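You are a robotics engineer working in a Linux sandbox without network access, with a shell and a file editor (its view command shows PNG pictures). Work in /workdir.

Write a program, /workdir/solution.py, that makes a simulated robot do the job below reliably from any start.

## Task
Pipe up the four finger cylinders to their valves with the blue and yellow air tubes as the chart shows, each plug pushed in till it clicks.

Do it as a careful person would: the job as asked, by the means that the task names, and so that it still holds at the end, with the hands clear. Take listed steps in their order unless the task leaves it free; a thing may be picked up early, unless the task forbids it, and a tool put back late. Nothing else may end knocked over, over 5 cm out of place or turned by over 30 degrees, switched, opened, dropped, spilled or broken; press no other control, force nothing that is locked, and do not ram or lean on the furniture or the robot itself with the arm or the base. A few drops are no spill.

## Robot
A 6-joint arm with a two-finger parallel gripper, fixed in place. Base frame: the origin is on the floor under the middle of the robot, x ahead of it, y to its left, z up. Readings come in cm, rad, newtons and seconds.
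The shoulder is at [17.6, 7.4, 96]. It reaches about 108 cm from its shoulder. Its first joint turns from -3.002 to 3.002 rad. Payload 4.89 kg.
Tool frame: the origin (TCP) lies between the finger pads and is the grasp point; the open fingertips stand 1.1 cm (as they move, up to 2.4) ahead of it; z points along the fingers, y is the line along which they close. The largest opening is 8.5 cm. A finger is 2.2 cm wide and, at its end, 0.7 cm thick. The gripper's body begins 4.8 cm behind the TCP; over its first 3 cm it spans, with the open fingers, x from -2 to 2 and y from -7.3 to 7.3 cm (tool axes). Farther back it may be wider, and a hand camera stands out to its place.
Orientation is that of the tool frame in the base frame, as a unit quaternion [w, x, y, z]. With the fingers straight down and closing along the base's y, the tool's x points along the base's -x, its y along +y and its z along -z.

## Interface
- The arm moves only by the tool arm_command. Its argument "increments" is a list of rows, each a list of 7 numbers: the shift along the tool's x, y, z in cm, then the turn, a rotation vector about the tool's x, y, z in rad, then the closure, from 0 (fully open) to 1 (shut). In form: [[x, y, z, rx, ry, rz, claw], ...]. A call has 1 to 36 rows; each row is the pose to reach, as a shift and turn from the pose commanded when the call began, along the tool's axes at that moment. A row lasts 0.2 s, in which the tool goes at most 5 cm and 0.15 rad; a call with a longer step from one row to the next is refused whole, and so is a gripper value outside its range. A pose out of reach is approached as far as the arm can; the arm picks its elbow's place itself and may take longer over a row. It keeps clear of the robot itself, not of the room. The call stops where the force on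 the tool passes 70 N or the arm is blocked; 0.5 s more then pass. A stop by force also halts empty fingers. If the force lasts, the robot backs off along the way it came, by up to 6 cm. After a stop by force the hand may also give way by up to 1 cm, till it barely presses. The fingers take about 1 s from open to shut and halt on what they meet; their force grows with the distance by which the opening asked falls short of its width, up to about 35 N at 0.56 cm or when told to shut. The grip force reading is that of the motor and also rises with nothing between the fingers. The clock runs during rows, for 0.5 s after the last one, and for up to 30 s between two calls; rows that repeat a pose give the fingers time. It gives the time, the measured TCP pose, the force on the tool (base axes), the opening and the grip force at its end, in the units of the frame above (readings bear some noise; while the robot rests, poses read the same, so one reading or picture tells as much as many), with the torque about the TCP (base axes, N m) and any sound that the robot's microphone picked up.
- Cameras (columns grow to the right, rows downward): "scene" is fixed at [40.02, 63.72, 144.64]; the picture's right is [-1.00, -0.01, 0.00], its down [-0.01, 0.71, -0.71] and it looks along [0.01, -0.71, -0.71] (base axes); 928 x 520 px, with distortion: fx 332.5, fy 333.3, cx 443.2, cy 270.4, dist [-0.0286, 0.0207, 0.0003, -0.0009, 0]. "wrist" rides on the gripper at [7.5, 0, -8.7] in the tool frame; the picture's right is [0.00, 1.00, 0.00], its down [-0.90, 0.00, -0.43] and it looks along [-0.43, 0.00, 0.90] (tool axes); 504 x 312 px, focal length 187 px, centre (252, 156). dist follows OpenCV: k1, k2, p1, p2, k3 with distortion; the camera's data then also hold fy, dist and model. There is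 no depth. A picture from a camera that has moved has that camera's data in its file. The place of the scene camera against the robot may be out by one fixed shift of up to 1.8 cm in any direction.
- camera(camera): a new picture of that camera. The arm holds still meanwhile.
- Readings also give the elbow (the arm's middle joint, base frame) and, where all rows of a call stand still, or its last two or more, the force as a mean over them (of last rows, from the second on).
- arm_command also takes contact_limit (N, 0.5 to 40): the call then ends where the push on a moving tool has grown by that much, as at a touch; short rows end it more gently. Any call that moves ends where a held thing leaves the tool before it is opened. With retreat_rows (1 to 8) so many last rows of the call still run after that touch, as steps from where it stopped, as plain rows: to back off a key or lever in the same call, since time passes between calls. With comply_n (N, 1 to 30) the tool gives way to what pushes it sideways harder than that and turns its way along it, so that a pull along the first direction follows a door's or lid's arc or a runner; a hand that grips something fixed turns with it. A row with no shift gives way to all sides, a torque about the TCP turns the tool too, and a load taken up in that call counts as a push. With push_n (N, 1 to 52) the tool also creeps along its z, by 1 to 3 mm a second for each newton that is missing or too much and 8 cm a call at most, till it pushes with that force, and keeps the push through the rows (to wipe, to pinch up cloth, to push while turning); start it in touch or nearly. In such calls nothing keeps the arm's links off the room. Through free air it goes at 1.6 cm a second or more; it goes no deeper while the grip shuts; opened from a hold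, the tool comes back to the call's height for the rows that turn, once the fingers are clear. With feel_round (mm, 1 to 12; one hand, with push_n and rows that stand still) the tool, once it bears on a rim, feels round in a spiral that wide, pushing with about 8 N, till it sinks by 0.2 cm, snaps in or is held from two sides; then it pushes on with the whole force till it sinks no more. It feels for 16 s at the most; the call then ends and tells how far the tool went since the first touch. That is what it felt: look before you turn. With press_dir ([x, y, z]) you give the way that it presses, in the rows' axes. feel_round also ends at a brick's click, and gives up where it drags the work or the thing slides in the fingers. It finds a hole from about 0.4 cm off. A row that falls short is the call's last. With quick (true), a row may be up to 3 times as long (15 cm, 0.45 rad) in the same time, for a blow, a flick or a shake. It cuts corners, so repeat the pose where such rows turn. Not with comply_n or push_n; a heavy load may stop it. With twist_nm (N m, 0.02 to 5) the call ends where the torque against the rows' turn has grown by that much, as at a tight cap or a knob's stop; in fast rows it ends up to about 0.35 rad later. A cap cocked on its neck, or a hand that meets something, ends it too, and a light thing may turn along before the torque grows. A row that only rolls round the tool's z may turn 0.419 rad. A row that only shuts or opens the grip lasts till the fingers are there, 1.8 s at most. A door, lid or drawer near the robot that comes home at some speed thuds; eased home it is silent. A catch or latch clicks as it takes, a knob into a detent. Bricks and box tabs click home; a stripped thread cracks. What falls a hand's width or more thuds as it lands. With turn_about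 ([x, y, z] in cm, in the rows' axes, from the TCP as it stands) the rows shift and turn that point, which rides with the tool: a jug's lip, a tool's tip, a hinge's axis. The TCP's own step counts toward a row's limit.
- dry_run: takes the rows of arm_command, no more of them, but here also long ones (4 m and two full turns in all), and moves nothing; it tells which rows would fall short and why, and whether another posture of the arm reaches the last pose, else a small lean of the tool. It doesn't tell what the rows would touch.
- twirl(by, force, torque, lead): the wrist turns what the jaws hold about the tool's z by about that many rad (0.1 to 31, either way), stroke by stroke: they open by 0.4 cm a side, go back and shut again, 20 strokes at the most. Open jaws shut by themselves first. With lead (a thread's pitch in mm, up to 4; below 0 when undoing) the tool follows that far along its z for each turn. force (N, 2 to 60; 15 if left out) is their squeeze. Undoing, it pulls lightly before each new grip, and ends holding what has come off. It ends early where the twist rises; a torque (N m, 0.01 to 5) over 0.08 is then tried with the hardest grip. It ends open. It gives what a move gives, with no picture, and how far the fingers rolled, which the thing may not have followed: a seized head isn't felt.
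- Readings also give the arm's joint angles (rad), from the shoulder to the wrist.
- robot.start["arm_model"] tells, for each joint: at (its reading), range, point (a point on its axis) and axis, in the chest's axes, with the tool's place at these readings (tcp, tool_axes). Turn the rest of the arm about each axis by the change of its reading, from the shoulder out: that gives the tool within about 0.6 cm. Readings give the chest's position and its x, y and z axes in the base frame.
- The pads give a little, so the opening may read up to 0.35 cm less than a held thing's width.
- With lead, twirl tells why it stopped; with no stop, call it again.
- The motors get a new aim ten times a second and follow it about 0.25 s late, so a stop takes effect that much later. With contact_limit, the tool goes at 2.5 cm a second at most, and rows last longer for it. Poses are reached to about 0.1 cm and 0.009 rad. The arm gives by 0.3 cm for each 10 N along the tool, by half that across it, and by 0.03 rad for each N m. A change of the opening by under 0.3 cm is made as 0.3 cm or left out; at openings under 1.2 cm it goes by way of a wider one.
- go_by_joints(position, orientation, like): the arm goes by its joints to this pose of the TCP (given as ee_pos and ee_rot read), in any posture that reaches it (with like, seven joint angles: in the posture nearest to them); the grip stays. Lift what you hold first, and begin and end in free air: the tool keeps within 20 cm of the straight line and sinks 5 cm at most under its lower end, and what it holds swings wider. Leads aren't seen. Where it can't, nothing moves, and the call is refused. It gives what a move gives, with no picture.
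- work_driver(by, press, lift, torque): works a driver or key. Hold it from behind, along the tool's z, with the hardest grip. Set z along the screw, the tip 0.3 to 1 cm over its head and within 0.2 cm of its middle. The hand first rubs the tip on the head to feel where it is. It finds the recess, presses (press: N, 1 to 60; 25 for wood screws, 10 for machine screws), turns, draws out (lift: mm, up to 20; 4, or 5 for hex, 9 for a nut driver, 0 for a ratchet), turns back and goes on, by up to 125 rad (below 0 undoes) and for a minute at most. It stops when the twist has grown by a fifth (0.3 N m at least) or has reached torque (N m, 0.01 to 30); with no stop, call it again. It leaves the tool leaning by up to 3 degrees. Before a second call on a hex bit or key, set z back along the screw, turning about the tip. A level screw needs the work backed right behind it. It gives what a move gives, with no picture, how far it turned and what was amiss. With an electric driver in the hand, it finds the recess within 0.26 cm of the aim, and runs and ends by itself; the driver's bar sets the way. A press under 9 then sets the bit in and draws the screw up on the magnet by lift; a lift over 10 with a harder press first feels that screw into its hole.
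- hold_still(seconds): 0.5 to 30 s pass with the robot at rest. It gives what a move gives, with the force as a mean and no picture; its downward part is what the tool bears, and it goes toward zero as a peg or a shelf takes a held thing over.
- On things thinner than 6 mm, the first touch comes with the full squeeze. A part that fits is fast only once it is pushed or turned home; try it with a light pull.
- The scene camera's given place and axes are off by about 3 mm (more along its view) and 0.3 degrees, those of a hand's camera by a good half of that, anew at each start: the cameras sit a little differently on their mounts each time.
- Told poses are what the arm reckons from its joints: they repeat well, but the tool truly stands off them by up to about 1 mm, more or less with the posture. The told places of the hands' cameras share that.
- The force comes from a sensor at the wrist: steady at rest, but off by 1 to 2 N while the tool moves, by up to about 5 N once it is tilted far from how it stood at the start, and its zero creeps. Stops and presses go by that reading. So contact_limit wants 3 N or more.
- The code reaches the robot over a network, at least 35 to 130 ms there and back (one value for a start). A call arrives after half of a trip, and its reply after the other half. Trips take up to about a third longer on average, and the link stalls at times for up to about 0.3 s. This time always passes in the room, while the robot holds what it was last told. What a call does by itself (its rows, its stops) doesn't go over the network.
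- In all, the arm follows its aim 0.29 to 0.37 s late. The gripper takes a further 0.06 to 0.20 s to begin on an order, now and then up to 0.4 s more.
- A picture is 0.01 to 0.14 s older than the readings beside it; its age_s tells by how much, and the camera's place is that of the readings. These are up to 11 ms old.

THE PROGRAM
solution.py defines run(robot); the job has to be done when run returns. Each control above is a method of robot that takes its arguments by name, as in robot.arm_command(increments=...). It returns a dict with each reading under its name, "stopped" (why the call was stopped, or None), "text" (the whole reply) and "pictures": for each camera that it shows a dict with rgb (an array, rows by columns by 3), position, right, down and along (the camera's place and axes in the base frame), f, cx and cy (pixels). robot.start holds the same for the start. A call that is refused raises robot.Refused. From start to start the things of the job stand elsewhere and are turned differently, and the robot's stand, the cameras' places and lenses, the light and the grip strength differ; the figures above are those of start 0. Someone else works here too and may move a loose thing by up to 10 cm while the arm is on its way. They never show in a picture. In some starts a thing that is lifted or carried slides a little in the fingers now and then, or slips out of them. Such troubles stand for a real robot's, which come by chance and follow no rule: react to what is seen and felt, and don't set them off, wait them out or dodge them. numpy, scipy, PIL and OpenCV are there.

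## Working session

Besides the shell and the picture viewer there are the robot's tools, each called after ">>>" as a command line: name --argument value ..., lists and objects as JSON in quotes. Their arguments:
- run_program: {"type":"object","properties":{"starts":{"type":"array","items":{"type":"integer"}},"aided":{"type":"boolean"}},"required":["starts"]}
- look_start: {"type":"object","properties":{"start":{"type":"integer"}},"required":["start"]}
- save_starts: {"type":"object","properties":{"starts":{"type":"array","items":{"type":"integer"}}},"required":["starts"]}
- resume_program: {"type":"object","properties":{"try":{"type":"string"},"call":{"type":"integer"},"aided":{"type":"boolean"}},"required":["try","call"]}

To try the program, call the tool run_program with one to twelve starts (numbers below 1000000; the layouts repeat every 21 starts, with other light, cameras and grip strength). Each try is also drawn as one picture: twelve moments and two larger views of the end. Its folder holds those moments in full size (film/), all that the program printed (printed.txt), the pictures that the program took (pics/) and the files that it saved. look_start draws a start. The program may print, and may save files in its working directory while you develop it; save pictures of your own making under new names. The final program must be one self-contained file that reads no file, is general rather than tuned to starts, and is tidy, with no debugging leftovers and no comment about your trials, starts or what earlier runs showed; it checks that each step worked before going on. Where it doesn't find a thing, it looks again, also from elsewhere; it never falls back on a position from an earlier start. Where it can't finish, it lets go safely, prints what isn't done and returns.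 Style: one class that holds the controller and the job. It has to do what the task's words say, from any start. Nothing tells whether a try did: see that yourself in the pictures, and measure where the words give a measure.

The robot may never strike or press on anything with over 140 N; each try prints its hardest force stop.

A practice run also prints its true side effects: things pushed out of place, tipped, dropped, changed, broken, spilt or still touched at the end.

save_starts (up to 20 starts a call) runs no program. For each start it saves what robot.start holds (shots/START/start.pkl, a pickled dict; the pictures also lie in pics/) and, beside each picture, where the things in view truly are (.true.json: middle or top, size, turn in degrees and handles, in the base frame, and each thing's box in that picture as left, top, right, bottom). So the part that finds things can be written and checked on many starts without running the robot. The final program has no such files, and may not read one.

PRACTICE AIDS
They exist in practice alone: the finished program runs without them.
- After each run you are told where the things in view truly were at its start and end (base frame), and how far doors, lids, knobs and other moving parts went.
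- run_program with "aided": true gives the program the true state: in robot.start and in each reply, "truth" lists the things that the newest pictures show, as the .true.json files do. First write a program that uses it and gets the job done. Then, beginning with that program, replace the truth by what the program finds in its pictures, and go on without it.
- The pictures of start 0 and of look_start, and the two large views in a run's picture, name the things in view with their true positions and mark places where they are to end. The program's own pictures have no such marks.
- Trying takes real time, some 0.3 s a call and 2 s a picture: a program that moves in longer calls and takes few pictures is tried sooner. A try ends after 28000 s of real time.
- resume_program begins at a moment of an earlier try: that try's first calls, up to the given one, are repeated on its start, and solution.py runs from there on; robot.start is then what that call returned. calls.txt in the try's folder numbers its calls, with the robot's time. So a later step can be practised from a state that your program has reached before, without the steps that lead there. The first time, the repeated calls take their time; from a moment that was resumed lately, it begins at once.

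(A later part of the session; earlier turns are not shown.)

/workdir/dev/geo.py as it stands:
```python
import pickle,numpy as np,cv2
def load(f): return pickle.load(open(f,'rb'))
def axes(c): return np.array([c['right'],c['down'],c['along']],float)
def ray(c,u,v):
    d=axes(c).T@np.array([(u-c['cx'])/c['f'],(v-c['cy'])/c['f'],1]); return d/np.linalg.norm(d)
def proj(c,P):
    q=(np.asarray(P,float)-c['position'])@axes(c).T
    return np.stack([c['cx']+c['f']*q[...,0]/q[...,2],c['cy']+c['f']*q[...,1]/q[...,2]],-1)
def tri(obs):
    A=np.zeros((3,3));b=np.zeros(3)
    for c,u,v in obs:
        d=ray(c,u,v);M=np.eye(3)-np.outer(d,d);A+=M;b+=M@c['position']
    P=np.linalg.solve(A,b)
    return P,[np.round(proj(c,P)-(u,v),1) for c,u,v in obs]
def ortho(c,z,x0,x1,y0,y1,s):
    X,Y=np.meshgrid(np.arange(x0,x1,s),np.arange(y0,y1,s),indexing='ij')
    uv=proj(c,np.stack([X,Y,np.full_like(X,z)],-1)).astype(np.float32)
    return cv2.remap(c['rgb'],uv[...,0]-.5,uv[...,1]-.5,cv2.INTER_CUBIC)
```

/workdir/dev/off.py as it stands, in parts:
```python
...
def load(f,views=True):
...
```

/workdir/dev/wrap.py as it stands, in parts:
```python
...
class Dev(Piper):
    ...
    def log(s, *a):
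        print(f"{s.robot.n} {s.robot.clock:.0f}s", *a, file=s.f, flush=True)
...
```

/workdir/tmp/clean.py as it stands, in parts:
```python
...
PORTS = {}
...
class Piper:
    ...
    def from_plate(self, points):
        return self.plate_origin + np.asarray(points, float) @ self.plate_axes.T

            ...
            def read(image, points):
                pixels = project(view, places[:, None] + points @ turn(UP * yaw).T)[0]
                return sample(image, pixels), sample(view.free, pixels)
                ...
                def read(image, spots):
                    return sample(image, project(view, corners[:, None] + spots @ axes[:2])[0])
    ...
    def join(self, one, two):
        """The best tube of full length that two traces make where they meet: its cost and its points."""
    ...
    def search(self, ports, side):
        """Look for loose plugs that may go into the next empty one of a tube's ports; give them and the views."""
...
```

```bash
cd /workdir && for d in runs/019_*; do echo == $d; python3 - $d <<'E'
import sys,re
L=open(sys.argv[1]+'/log.txt').read().split('\n')
for i,l in enumerate(L):
    if 'SWEEP' in l: print(re.sub(r'\s+',' ',l))
    if ' push ' in l:
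        e=next(x for x in L[i::-1] if ' enter ' in x); sw=any('SWEEP' in x for x in L[max(i-7,0):i])
        if len(l.split())>6 or sw: print('    ',' '.join(e.split()[3:9]),'|',l)
    if 'SETBACK' in l or 'pop' in l or 'thud' in l: print(l[:150])
E
done
```

```text
== runs/019_start105
     ('2', 'yellow') yaw 15 True 0.60 | 199 528s push True 0:0.74 0:0.73 3:1.14
     ('C', 'blue') yaw 90 True 0.65 | 472 1270s push True 0:0.77 0:0.78 3:0.82 -7:1.33
486 1313s   ! pop None F [ 1.2  1.  -1.5] [ 1.2 -6.3 19.6]
487 1317s   ! pop None F [ 1.1  0.3 -0.7] [ 1.3 -6.2 27.9]
492 1322s   ! thud None F [ 1.5 -2.5 -1.9] [-17.7  14.8  26.2]
816 2268s SWEEP ('D', 'blue') [-0.37 0.52 1.65] [0.64 0.38 0.67] yaw 60 [ 2.31 -0.95 -1. ] [ 0.45 2.18 -1. ]
     ('D', 'blue') yaw 60 True 0.53 | 826 2292s push True 0:1.15
== runs/019_start107
308 795s SWEEP ('A', 'blue') [-0.63 0.69 2.61] [ 0.79 -0.39 0.48] yaw 300 [ 2.52 1.69 -1. ] [ 1.05 -1.26 -1. ]
     ('A', 'blue') yaw 300 True 0.57 | 319 818s push True 0:1.00 0:1.45
514 1358s SWEEP ('3', 'yellow') [-0.03 -0.86 1.23] [0.94 0.08 0.33] yaw 0 [ 1.33 2.12 -1. ] [ 1.65 -1.72 -1. ]
     ('3', 'yellow') yaw 0 True 0.52 | 525 1382s push True 0:1.14
634 1660s SWEEP ('D', 'blue') [0.06 0.09 0.26] [-0.37 -0.93 0.02] yaw 60 [ 1.61 -2.25 -1. ] [-1.46 -1.04 -1. ]
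     ('D', 'blue') yaw 60 True 0.85 | 652 1709s push False 0:1.06 0:1.18 3:1.14 -7:1.15 3:1.16 7:1.17 -3:1.20 -7:1.21
     ('D', 'blue') yaw 60 True 0.88 | 672 1754s push False 0:1.14 0:1.18 3:1.22 -7:1.24 3:1.23 7:1.24 -3:1.25 -7:1.27
680 1781s SETBACK (('3', 'blue'), ('D', 'blue')) the plug did not snap in
753 1946s SWEEP ('D', 'blue') [0.2 0.13 0.32] [0.21 0.97 0.12] yaw 60 [-1.76 1.92 -1. ] [ 1.46 1.22 -1. ]
     ('D', 'blue') yaw 60 True 0.60 | 766 1976s push True 0:0.96 0:1.37
== runs/019_start108
68 153s SETBACK (('1', 'yellow'), ('B', 'yellow')) the plug is no longer where it was seen
88 194s SETBACK (('1', 'yellow'), ('B', 'yellow')) the plug is no longer where it was seen
291 762s SETBACK (('2', 'yellow'), ('A', 'yellow')) the fingers did not close on the tube
316 826s SETBACK (('2', 'yellow'), ('A', 'yellow')) the fingers did not close on the plug's barrel
455 1220s SETBACK (('2', 'blue'), ('A', 'blue')) neither its plug nor its tube can be gripped
493 1326s SETBACK (('2', 'blue'), ('A', 'blue')) neither its plug nor its tube can be gripped
532 1430s SETBACK (('2', 'blue'), ('A', 'blue')) neither its plug nor its tube can be gripped
     ('A', 'blue') yaw 255 True 0.41 | 663 1774s push True 0:1.02 0:1.05 3:1.09 -7:1.17
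758 2053s SETBACK (('4', 'yellow'), ('C', 'yellow')) the plug did not snap in
857 2301s SWEEP ('C', 'blue') [-0.61 0.79 1. ] [0.89 0.29 0.34] yaw 225 [ 0.43 3.55 -1. ] [ 1.45 0.41 -1. ]
     ('C', 'blue') yaw 225 True 0.83 | 870 2354s push True 0:1.32
== runs/019_start109
     ('A', 'blue') yaw 240 True 0.85 | 329 878s push True 0:0.91 0:0.92 3:1.36
     ('3', 'yellow') yaw 0 True 0.77 | 540 1477s push True 0:0.79 0:0.84 3:1.29
== runs/019_start114
     ('B', 'blue') yaw 240 True 0.81 | 162 392s push True 0:0.84 0:0.84 3:1.34
     ('2', 'yellow') yaw 30 True 0.80 | 212 544s push True 0:0.83 0:0.84 3:0.90 -7:1.29
     ('A', 'blue') yaw 300 True 0.84 | 333 864s push False 0:1.10 0:1.13 3:1.17 -7:1.19 3:1.21 3:1.27 -7:1.26 -3:1.22
     ('A', 'blue') yaw 300 True 0.41 | 348 891s push True 0:1.04 0:1.25 3:1.29 -7:1.32 3:1.39 7:1.45 -3:1.49 -7:1.46
536 1423s SWEEP ('3', 'yellow') [ 0. -0.95 1.57] [0.93 0.27 0.24] yaw 0 [ 0.89 2.34 -1. ] [ 1.97 -1.42 -1. ]
     ('3', 'yellow') yaw 0 True 0.79 | 551 1470s push True 0:0.78 0:0.79 3:0.84 -7:1.29
628 1676s SWEEP ('3', 'blue') [-1.01 0.24 2.55] [-0. 0.99 0.11] yaw 330 [ 2.01 -1.49 -1. ] [-2.01 -1.51 -1. ]
     ('3', 'blue') yaw 330 True 0.54 | 638 1699s push True 0:1.16
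== runs/019_start120
     ('1', 'yellow') yaw 0 True 0.65 | 48 113s push True 0:0.74 0:0.74 3:1.17
95 246s SETBACK (('1', 'yellow'), ('B', 'yellow')) the plug did not snap in
     ('1', 'blue') yaw 345 True 0.79 | 176 461s push True 0:0.89 0:0.89 3:1.31
     ('2', 'yellow') yaw 0 True 0.67 | 257 685s push True 0:0.74 0:0.77 3:0.83 -7:1.20
364 932s SWEEP ('A', 'blue') [ 0.04 -0.15 0.63] [0.58 0.78 0.22] yaw 240 [-0.86 2.5 -1. ] [ 1.79 0.54 -1. ]
     ('A', 'blue') yaw 240 True 0.80 | 384 982s push False 0:1.08 0:1.10 3:1.12 -7:1.14 3:1.15 7:1.12 -3:1.14 -7:1.17
     ('A', 'blue') yaw 240 True 0.84 | 400 1011s push True 0:1.14 0:1.17 3:1.21 -7:1.26
     ('4', 'blue') yaw 30 True 0.87 | 525 1377s push True 0:0.87 0:0.88 3:0.90 -7:1.31
== runs/019_start20
     ('2', 'blue') yaw 0 True 0.85 | 284 734s push True 0:1.14 0:1.26 3:1.30
315 791s SWEEP ('A', 'blue') [0.1 0.03 1.07] [ 0.62 -0.32 0.72] yaw 300 [ 2.42 1.42 -1. ] [ 0.91 -1.51 -1. ]
     ('A', 'blue') yaw 300 True 0.68 | 325 811s push True 0:1.38
     ('4', 'yellow') yaw 15 True 0.68 | 371 950s push True 0:0.75 0:0.78 3:0.86 -7:1.15
521 1373s SWEEP ('3', 'yellow') [-0.21 0.2 0.92] [0.86 0.22 0.47] yaw 0 [ 1.96 -1.62 -1. ] [ 1.14 1.58 -1. ]
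     ('3', 'yellow') yaw 0 True 0.60 | 532 1403s push True 0:1.14
605 1627s SWEEP ('3', 'blue') [0.74 0.48 0.69] [ 0.87 -0.37 0.32] yaw 345 [ 0.59 -2.43 -1. ] [ 2.06 1. -1. ]
     ('3', 'blue') yaw 345 True 0.41 | 622 1667s push False 0:0.86 0:0.97 3:1.03 -7:1.08 3:1.18 7:1.34 -3:1.33 -7:1.29
     ('3', 'blue') yaw 345 True 0.69 | 637 1688s push True 0:1.14 0:1.55
== runs/019_start27
     ('2', 'yellow') yaw 30 True 0.78 | 205 571s push True 0:0.79 0:0.80 3:0.86 -7:1.31
     ('C', 'yellow') yaw 225 True 0.78 | 394 1091s push True 0:0.89 0:1.11 3:1.29
509 1415s SWEEP ('3', 'yellow') [ 0.15 -0.77 1.28] [0.93 0.12 0.35] yaw 0 [ 1.22 2.18 -1. ] [ 1.72 -1.57 -1. ]
     ('3', 'yellow') yaw 0 True 0.72 | 521 1450s push True 0:1.21
== runs/019_start28
313 771s SWEEP ('A', 'blue') [0.04 0.25 2.16] [ 0.61 -0.43 0.66] yaw 300 [ 2.68 1.19 -1. ] [ 0.77 -1.5 -1. ]
     ('A', 'blue') yaw 300 True 0.54 | 323 792s push True 0:1.39
     ('C', 'blue') yaw 240 True 0.85 | 484 1237s push True 0:0.88 0:0.90 3:1.34
     ('3', 'blue') yaw 0 True 0.66 | 633 1678s push True 0:0.68 0:0.71 3:1.27
== runs/019_start31
305 794s SWEEP ('A', 'blue') [0.17 0.75 2.66] [ 0.61 -0.48 0.63] yaw 300 [-0.07 -2.5 -1. ] [ 2.23 0.39 -1. ]
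     ('A', 'blue') yaw 300 True 0.62 | 316 823s push True 0:1.06 0:1.45
     ('3', 'yellow') yaw 0 True 0.87 | 514 1368s push True 0:0.90 0:0.91 3:1.40
     ('D', 'blue') yaw 90 True 0.82 | 634 1702s push True 0:0.90 0:0.91 3:0.97 -7:1.36
== runs/019_start34
     ('B', 'yellow') yaw 240 True 0.91 | 98 223s push False 0:0.92 0:0.92 3:0.94 -7:0.94 3:0.93 7:0.94 -3:0.94 -7:0.93 -3:0.94
106 258s SETBACK (('1', 'yellow'), ('B', 'yellow')) the plug did not snap in
     ('B', 'blue') yaw 240 True 0.68 | 214 515s push True 0:0.79 0:0.81 3:1.36
370 952s SWEEP ('A', 'blue') [-0.83 0.26 2.48] [ 0.74 -0.27 0.62] yaw 300 [ 2.18 1.62 -1. ] [ 1.06 -1.49 -1. ]
     ('A', 'blue') yaw 300 True 0.72 | 381 973s push True 0:1.25
     ('4', 'yellow') yaw 15 True 0.76 | 424 1109s push True 0:0.82 0:0.82 3:0.86 -7:1.29
575 1501s SWEEP ('3', 'yellow') [ 0.28 -1.06 2.09] [0.92 0.16 0.35] yaw 0 [ 1.14 2.22 -1. ] [ 1.83 -1.81 -1. ]
     ('3', 'yellow') yaw 0 True 0.64 | 589 1540s push True 0:0.68 0:0.69 3:0.73 -7:1.17
663 1747s   ! thud stopped in row 3: the held thing left the tool; the commande F [-0.2  0.1  0.3] [ -6.8 -27.4  26.4]
666 1755s SETBACK (('3', 'blue'), ('D', 'blue')) the hand met something on its way
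     ('D', 'blue') yaw 90 True 1.03 | 742 1950s push True 0:1.15 0:1.16 3:1.64
== runs/019_start41
306 790s SWEEP ('A', 'blue') [-0.32 -0.19 2.69] [ 0.76 -0.31 0.57] yaw 300 [ 2.15 1.28 -1. ] [ 0.89 -1.77 -1. ]
     ('A', 'blue') yaw 300 True 0.42 | 319 815s push True 0:0.84 0:1.25
517 1386s SWEEP ('3', 'yellow') [ 0.22 -0.81 1.37] [0.86 0.22 0.45] yaw 0 [ 0.95 2.31 -1. ] [ 1.91 -1.4 -1. ]
     ('3', 'yellow') yaw 0 True 0.72 | 531 1422s push True 0:0.79 0:1.21
646 1734s SWEEP ('D', 'blue') [ 0.28 -0.31 0.77] [0.6 0.51 0.61] yaw 60 [-0.15 2.5 -1. ] [ 2.06 -0.11 -1. ]
     ('D', 'blue') yaw 60 True 0.70 | 660 1774s push True 0:0.77 0:0.81 3:0.86 -7:1.37
```

```bash
cd /workdir && python3 - <<'E'
import glob,cv2,numpy as np
sel=[]
for s,lo,hi in ((114,325,350),(120,370,402),(108,655,665),(20,278,286),(20,605,640),(107,634,770),(34,735,745),(34,90,100),(27,385,396)):
    sel+=[f for f in sorted(glob.glob(f'runs/019_start{s}/s_*.png')) if lo<=int(f.split('/s_')[1][:4])<=hi]
ims=[cv2.imread(f) for f in sel]
while len(ims)%6: ims.append(ims[0]*0)
cv2.imwrite('tmp/b.png',np.vstack([np.hstack(ims[i:i+6]) for i in range(0,len(ims),6)]))
E
python3 tmp/geo.py 019_start114:325:Ab 019_start108:655:Ab 019_start20:278:2b 019_start120:370:Ab 019_start107:634:Db 019_start20:605:3b
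```

```text
(no output)
```

View /workdir/tmp/b.png

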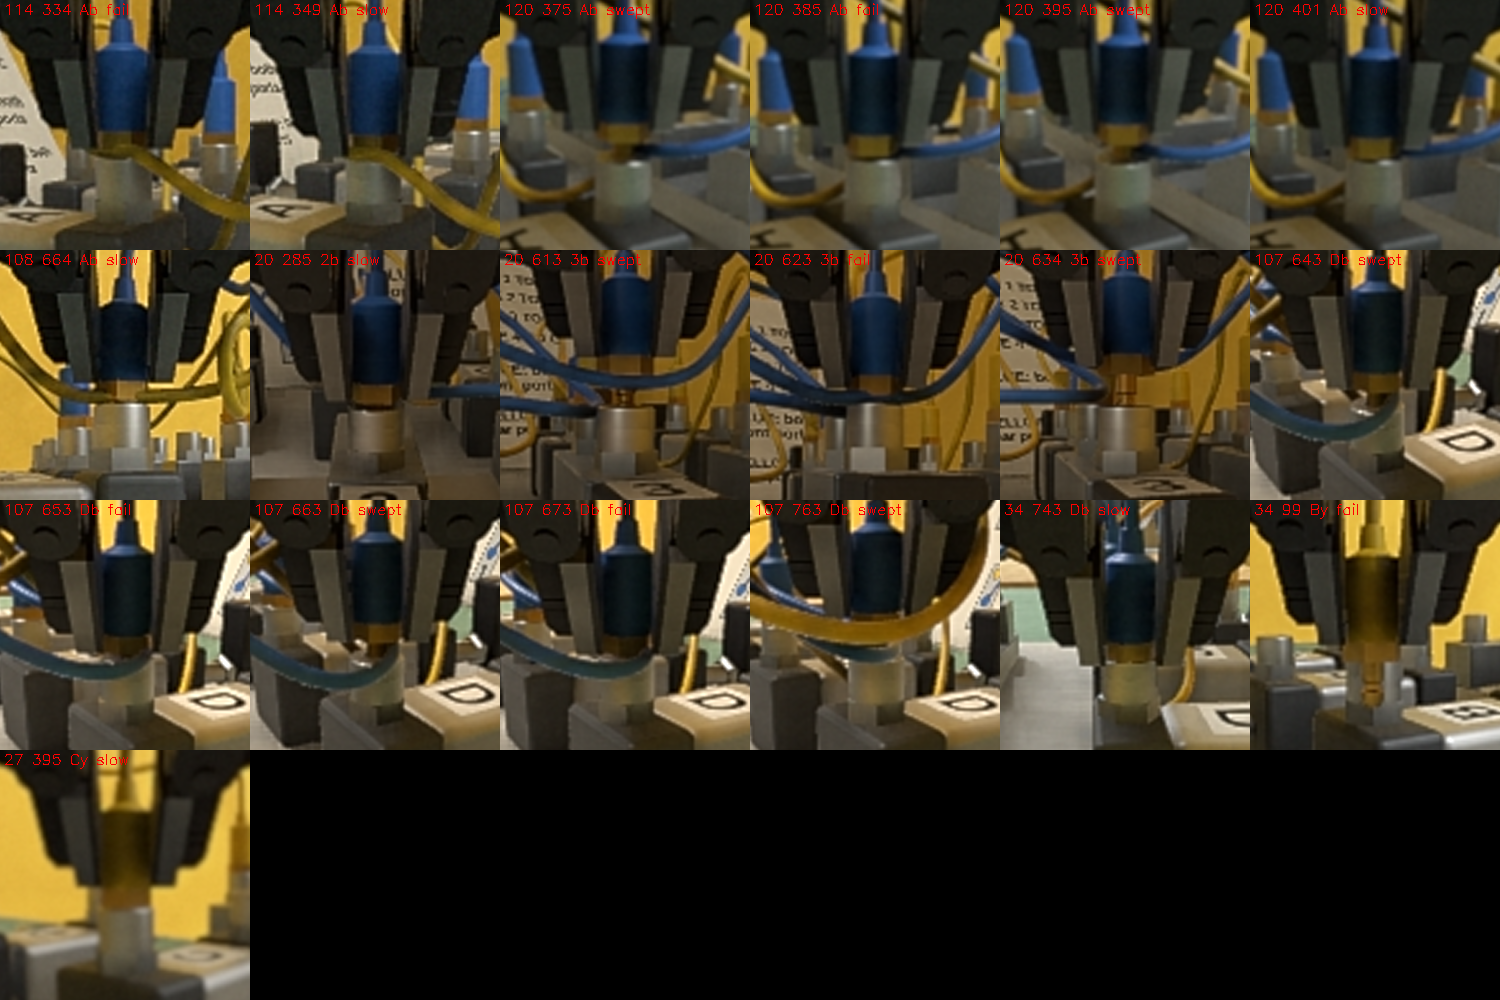

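View /workdir/tmp/a.png

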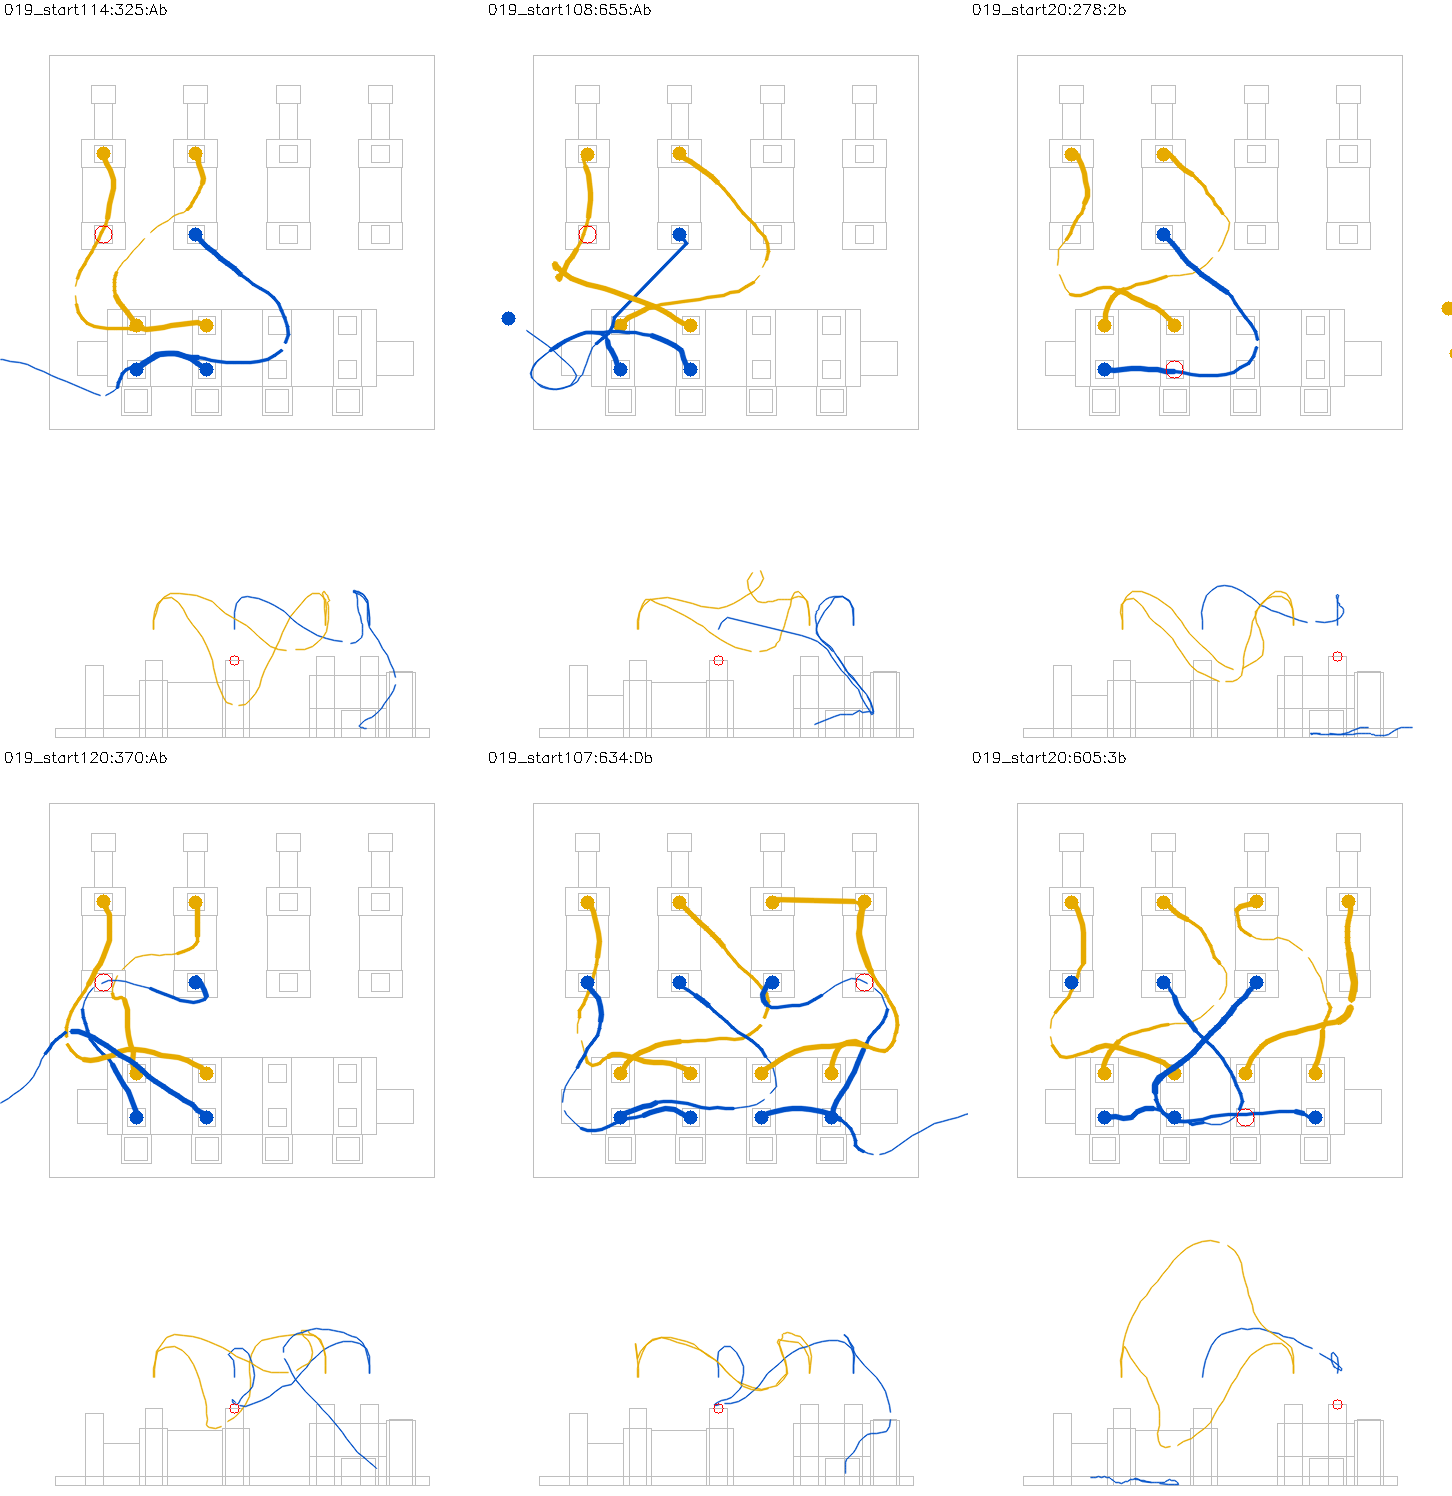

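```bash
cd /workdir && cat > tmp/jump.py <<'E'
import sys; sys.path.insert(0,'/workdir/dev')
from off import *
import re
rows=[]
for d in sorted(glob.glob('/workdir/runs/01[349]_start*')):
    fs=sorted(glob.glob(d+'/d_*_ports.pkl')) or sorted(glob.glob(d+'/d_*_stock.pkl'))
    P,_,D=load(fs[-1],False); T=[t for v in D['views'] for t in v[2] if 'plug' in t['name']]
    L=open(d+'/log.txt').read().split('\n'); last={}
    for l in L:
        m=re.search(r"enter \('(.)', '(\w+)'\) yaw (\d+) (\w+) (\S+)",l)
        if m: port=(m.group(1),m.group(2)); e=float(m.group(5))
        if 'push True' in l: last[port]=[e]+[float(x.split(':')[1]) for x in l.split()[4:]]
    for port,ds in last.items():
        c=P.from_plate(PORTS[port]); z=[t['centre'][2] for t in T if np.hypot(*(np.array(t['centre'])-c)[:2])<0.6]
        rows.append((round(ds[-1]-ds[-2],2),round(ds[-1]-max(ds[:-1]),2),None if not z else round(z[-1]-(82.2 if port[0].isdigit() else 81.8),1),d[-12:],port[0]+port[1][0],ds))
print(len(rows),sum(r[2] is not None for r in rows))
for r in sorted(rows,key=lambda r:r[0]):
    if r[0]<0.26 or (r[2] or 0)>0.15: print(*r)
E
OMP_NUM_THREADS=1 python3 tmp/jump.py; grep -E "SETBACK|fetch|pinch|laid|draw_out|pull_out|stock" runs/019_start108/log.txt | sed -n 1,75p | cut -c1-230 | grep -A60 "^2[0-9][0-9] " | grep -v "stock [69] " | head -50
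```

```text
548 346
-0.03 -0.03 0.2 019_start114 Ab [0.41, 1.04, 1.25, 1.29, 1.32, 1.39, 1.45, 1.49, 1.46]
0.04 0.04 0.3 /019_start20 2b [0.85, 1.14, 1.26, 1.3]
0.05 0.05 None s/013_start4 Ay [0.53, 0.97, 1.11, 1.16, 1.17, 1.22, 1.27, 1.3, 1.35]
0.05 0.05 0.2 019_start120 Ab [0.84, 1.14, 1.17, 1.21, 1.26]
0.08 0.08 0.2 019_start108 Ab [0.41, 1.02, 1.05, 1.09, 1.17]
0.09 0.09 0.2 s/013_start1 Db [0.45, 1.18, 1.28, 1.37]
0.12 0.12 0.2 /013_start20 2b [0.66, 0.84, 1.01, 1.13]
0.17 0.17 None 019_start114 4y [0.71, 0.99, 1.16]
0.18 0.18 None /013_start20 3y [0.65, 0.93, 0.97, 1.05, 1.06, 1.24]
0.18 0.18 0.0 019_start109 4b [0.85, 1.12, 1.3]
0.18 0.18 None /019_start27 Cy [0.78, 0.89, 1.11, 1.29]
0.19 0.19 0.0 s/013_start1 4b [0.56, 1.17, 1.36]
0.2 0.2 0.0 s/013_start1 Bb [0.55, 1.18, 1.38]
0.21 0.21 None 019_start109 2y [0.7, 0.97, 1.18]
0.22 0.22 None /014_start34 3y [0.8, 0.99, 1.1, 1.13, 1.16, 1.38]
0.24 0.24 0.0 /014_start27 2b [0.44, 1.02, 1.26]
0.25 0.25 None s/013_start0 4y [0.6, 0.7, 0.73, 0.91, 1.16]
283 730s fetch y[-8.9 21.9  0.7]y103p-0
283 730s pinch [-0.  12.   9.3] cost 0.85 lying False lead 19 z [ 0.1   0.09 -0.99]
288 752s pinched 1.2 [ 0.05 11.98  9.25]
291 762s SETBACK (('2', 'yellow'), ('A', 'yellow')) the fingers did not close on the tube
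316 826s SETBACK (('2', 'yellow'), ('A', 'yellow')) the fingers did not close on the plug's barrel
328 845s fetch y[-7.7 23.   0.8]y92p-18
328 845s pinch [-0.9 10.5  8.4] cost 1.01 lying False lead 19 z [ 0.31  0.29 -0.91]
335 869s pinched 0.28 [-0.8  10.48  9.82]
335 869s pull_out
442 1170s stock 12 11s 2b>-m0 7:b[ 10.7 -23.8   0.7]y74p-0f0.87>10m53 8:y[-14.3 -24.4   0.7]y86p0f0.85>13m56 9:b[ -9.7 -25.2   0.7]y75p-0f0.86>11m56 10:b[ 14.8 -24.7   0.7]y73p-0f0.89>7m53 11:b[ -5.6 -26.    0.7]y74p-0f0.86>9m56 1
453 1196s stock 17 17s 2b>-m0 7:b[ 10.7 -23.8   0.7]y75p-0f0.87>10m58 8:b[ -9.7 -25.2   0.7]y75p-0f0.88>12m57 9:y[ -1.2 -26.8   0.7]y87p-0f0.81>11m47 10:b[ 14.8 -24.7   0.7]y73p-0f0.88>7m58 11:y[  3.  -26.9   0.7]y86p-0f0.80>9m47 
453 1196s draw_out {'blue': 0, 'yellow': 0}
455 1220s SETBACK (('2', 'blue'), ('A', 'blue')) neither its plug nor its tube can be gripped
479 1266s stock 12 15s 2b>15m5 7:y[  3.  -26.9   0.7]y87p-0f0.82>8m58 8:y[ -1.1 -26.7   0.7]y87p-0f0.82>7m58 9:y[-14.3 -24.5   0.7]y85p0f0.85>13m56 10:b[ 10.6 -23.8   0.7]y77p-0f0.89>14m57 11:b[ -9.7 -25.3   0.7]y75p-0f0.88>12m57 
491 1298s stock 17 21s 2b>-m0 7:y[  3.  -26.9   0.7]y87p-0f0.83>8m37 8:y[ -1.1 -26.7   0.7]y87p-0f0.82>7m37 9:b[ 10.6 -23.9   0.7]y77p-0f0.87>13m58 10:b[ -5.7 -26.    0.7]y76p-0f0.87>12m58 11:y[-14.3 -24.4   0.7]y85p-0f0.82>14m44 
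491 1298s draw_out {'blue': 0, 'yellow': 0}
493 1326s SETBACK (('2', 'blue'), ('A', 'blue')) neither its plug nor its tube can be gripped
519 1379s stock 12 13s 2b>-m0 7:y[-14.3 -24.4   0.7]y86p0f0.86>14m53 8:b[ -9.7 -25.2   0.7]y76p0f0.88>12m39 9:y[ -1.2 -26.7   0.7]y88p0f0.83>11m57 10:b[ 10.6 -23.9   0.7]y78p-0f0.86>13m56 11:y[  3.  -26.9   0.7]y88p0f0.84>9m57 12:
529 1402s stock 17 20s 2b>-m0 7:y[ -1.2 -26.8   0.7]y88p0f0.80>8m30 8:y[  3.  -26.9   0.7]y87p-0f0.80>7m30 9:b[ -9.7 -25.2   0.7]y75p-0f0.89>10m57 10:b[ -5.7 -26.    0.7]y75p-0f0.87>9m57 11:b[ 10.6 -23.9   0.7]y77p-0f0.87>13m58 12
529 1402s draw_out {'blue': 0, 'yellow': 0}
532 1430s SETBACK (('2', 'blue'), ('A', 'blue')) neither its plug nor its tube can be gripped
544 1444s fetch b[-2.6 10.1  2.8]y-105p-73
544 1444s pinch [-2.5 12.7 13.1] cost 0.46 lying False lead 9 z [ 0.24 -0.33 -0.91]
550 1469s pinched 0.2 [-2.37 12.74 14.65]
550 1469s pull_out
566 1500s fetch b[-5.2 18.5  0.7]y8p-0
566 1500s pinch [-14.2  18.6   5.1] cost 0.56 lying False lead 11 z [ 0.12 -0.02 -0.99]
573 1531s pinched 0.24 [-14.14  18.64   6.51]
573 1531s pull_out
589 1565s fetch b[-6.  19.3  0.7]y35p-0
589 1565s pinch [-13.1  17.9   6.9] cost 0.84 lying False lead 14 z [ 0.04 -0.   -1.  ]
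597 1594s pinched 0.24 [-13.07  17.9    8.42]
597 1594s pull_out
614 1631s fetch b[-2.7 19.7  0.7]y39p-0
614 1631s pinch [-10.7  18.3   5.4] cost 0.74 lying False lead 14 z [ 0.31  0.12 -0.94]
621 1657s pinched 0.24 [-10.67  18.29   6.73]
621 1657s pull_out
755 2040s laid x[-14.  -28.    1.2]y-100p-0
758 2053s SETBACK (('4', 'yellow'), ('C', 'yellow')) the plug did not snap in
```

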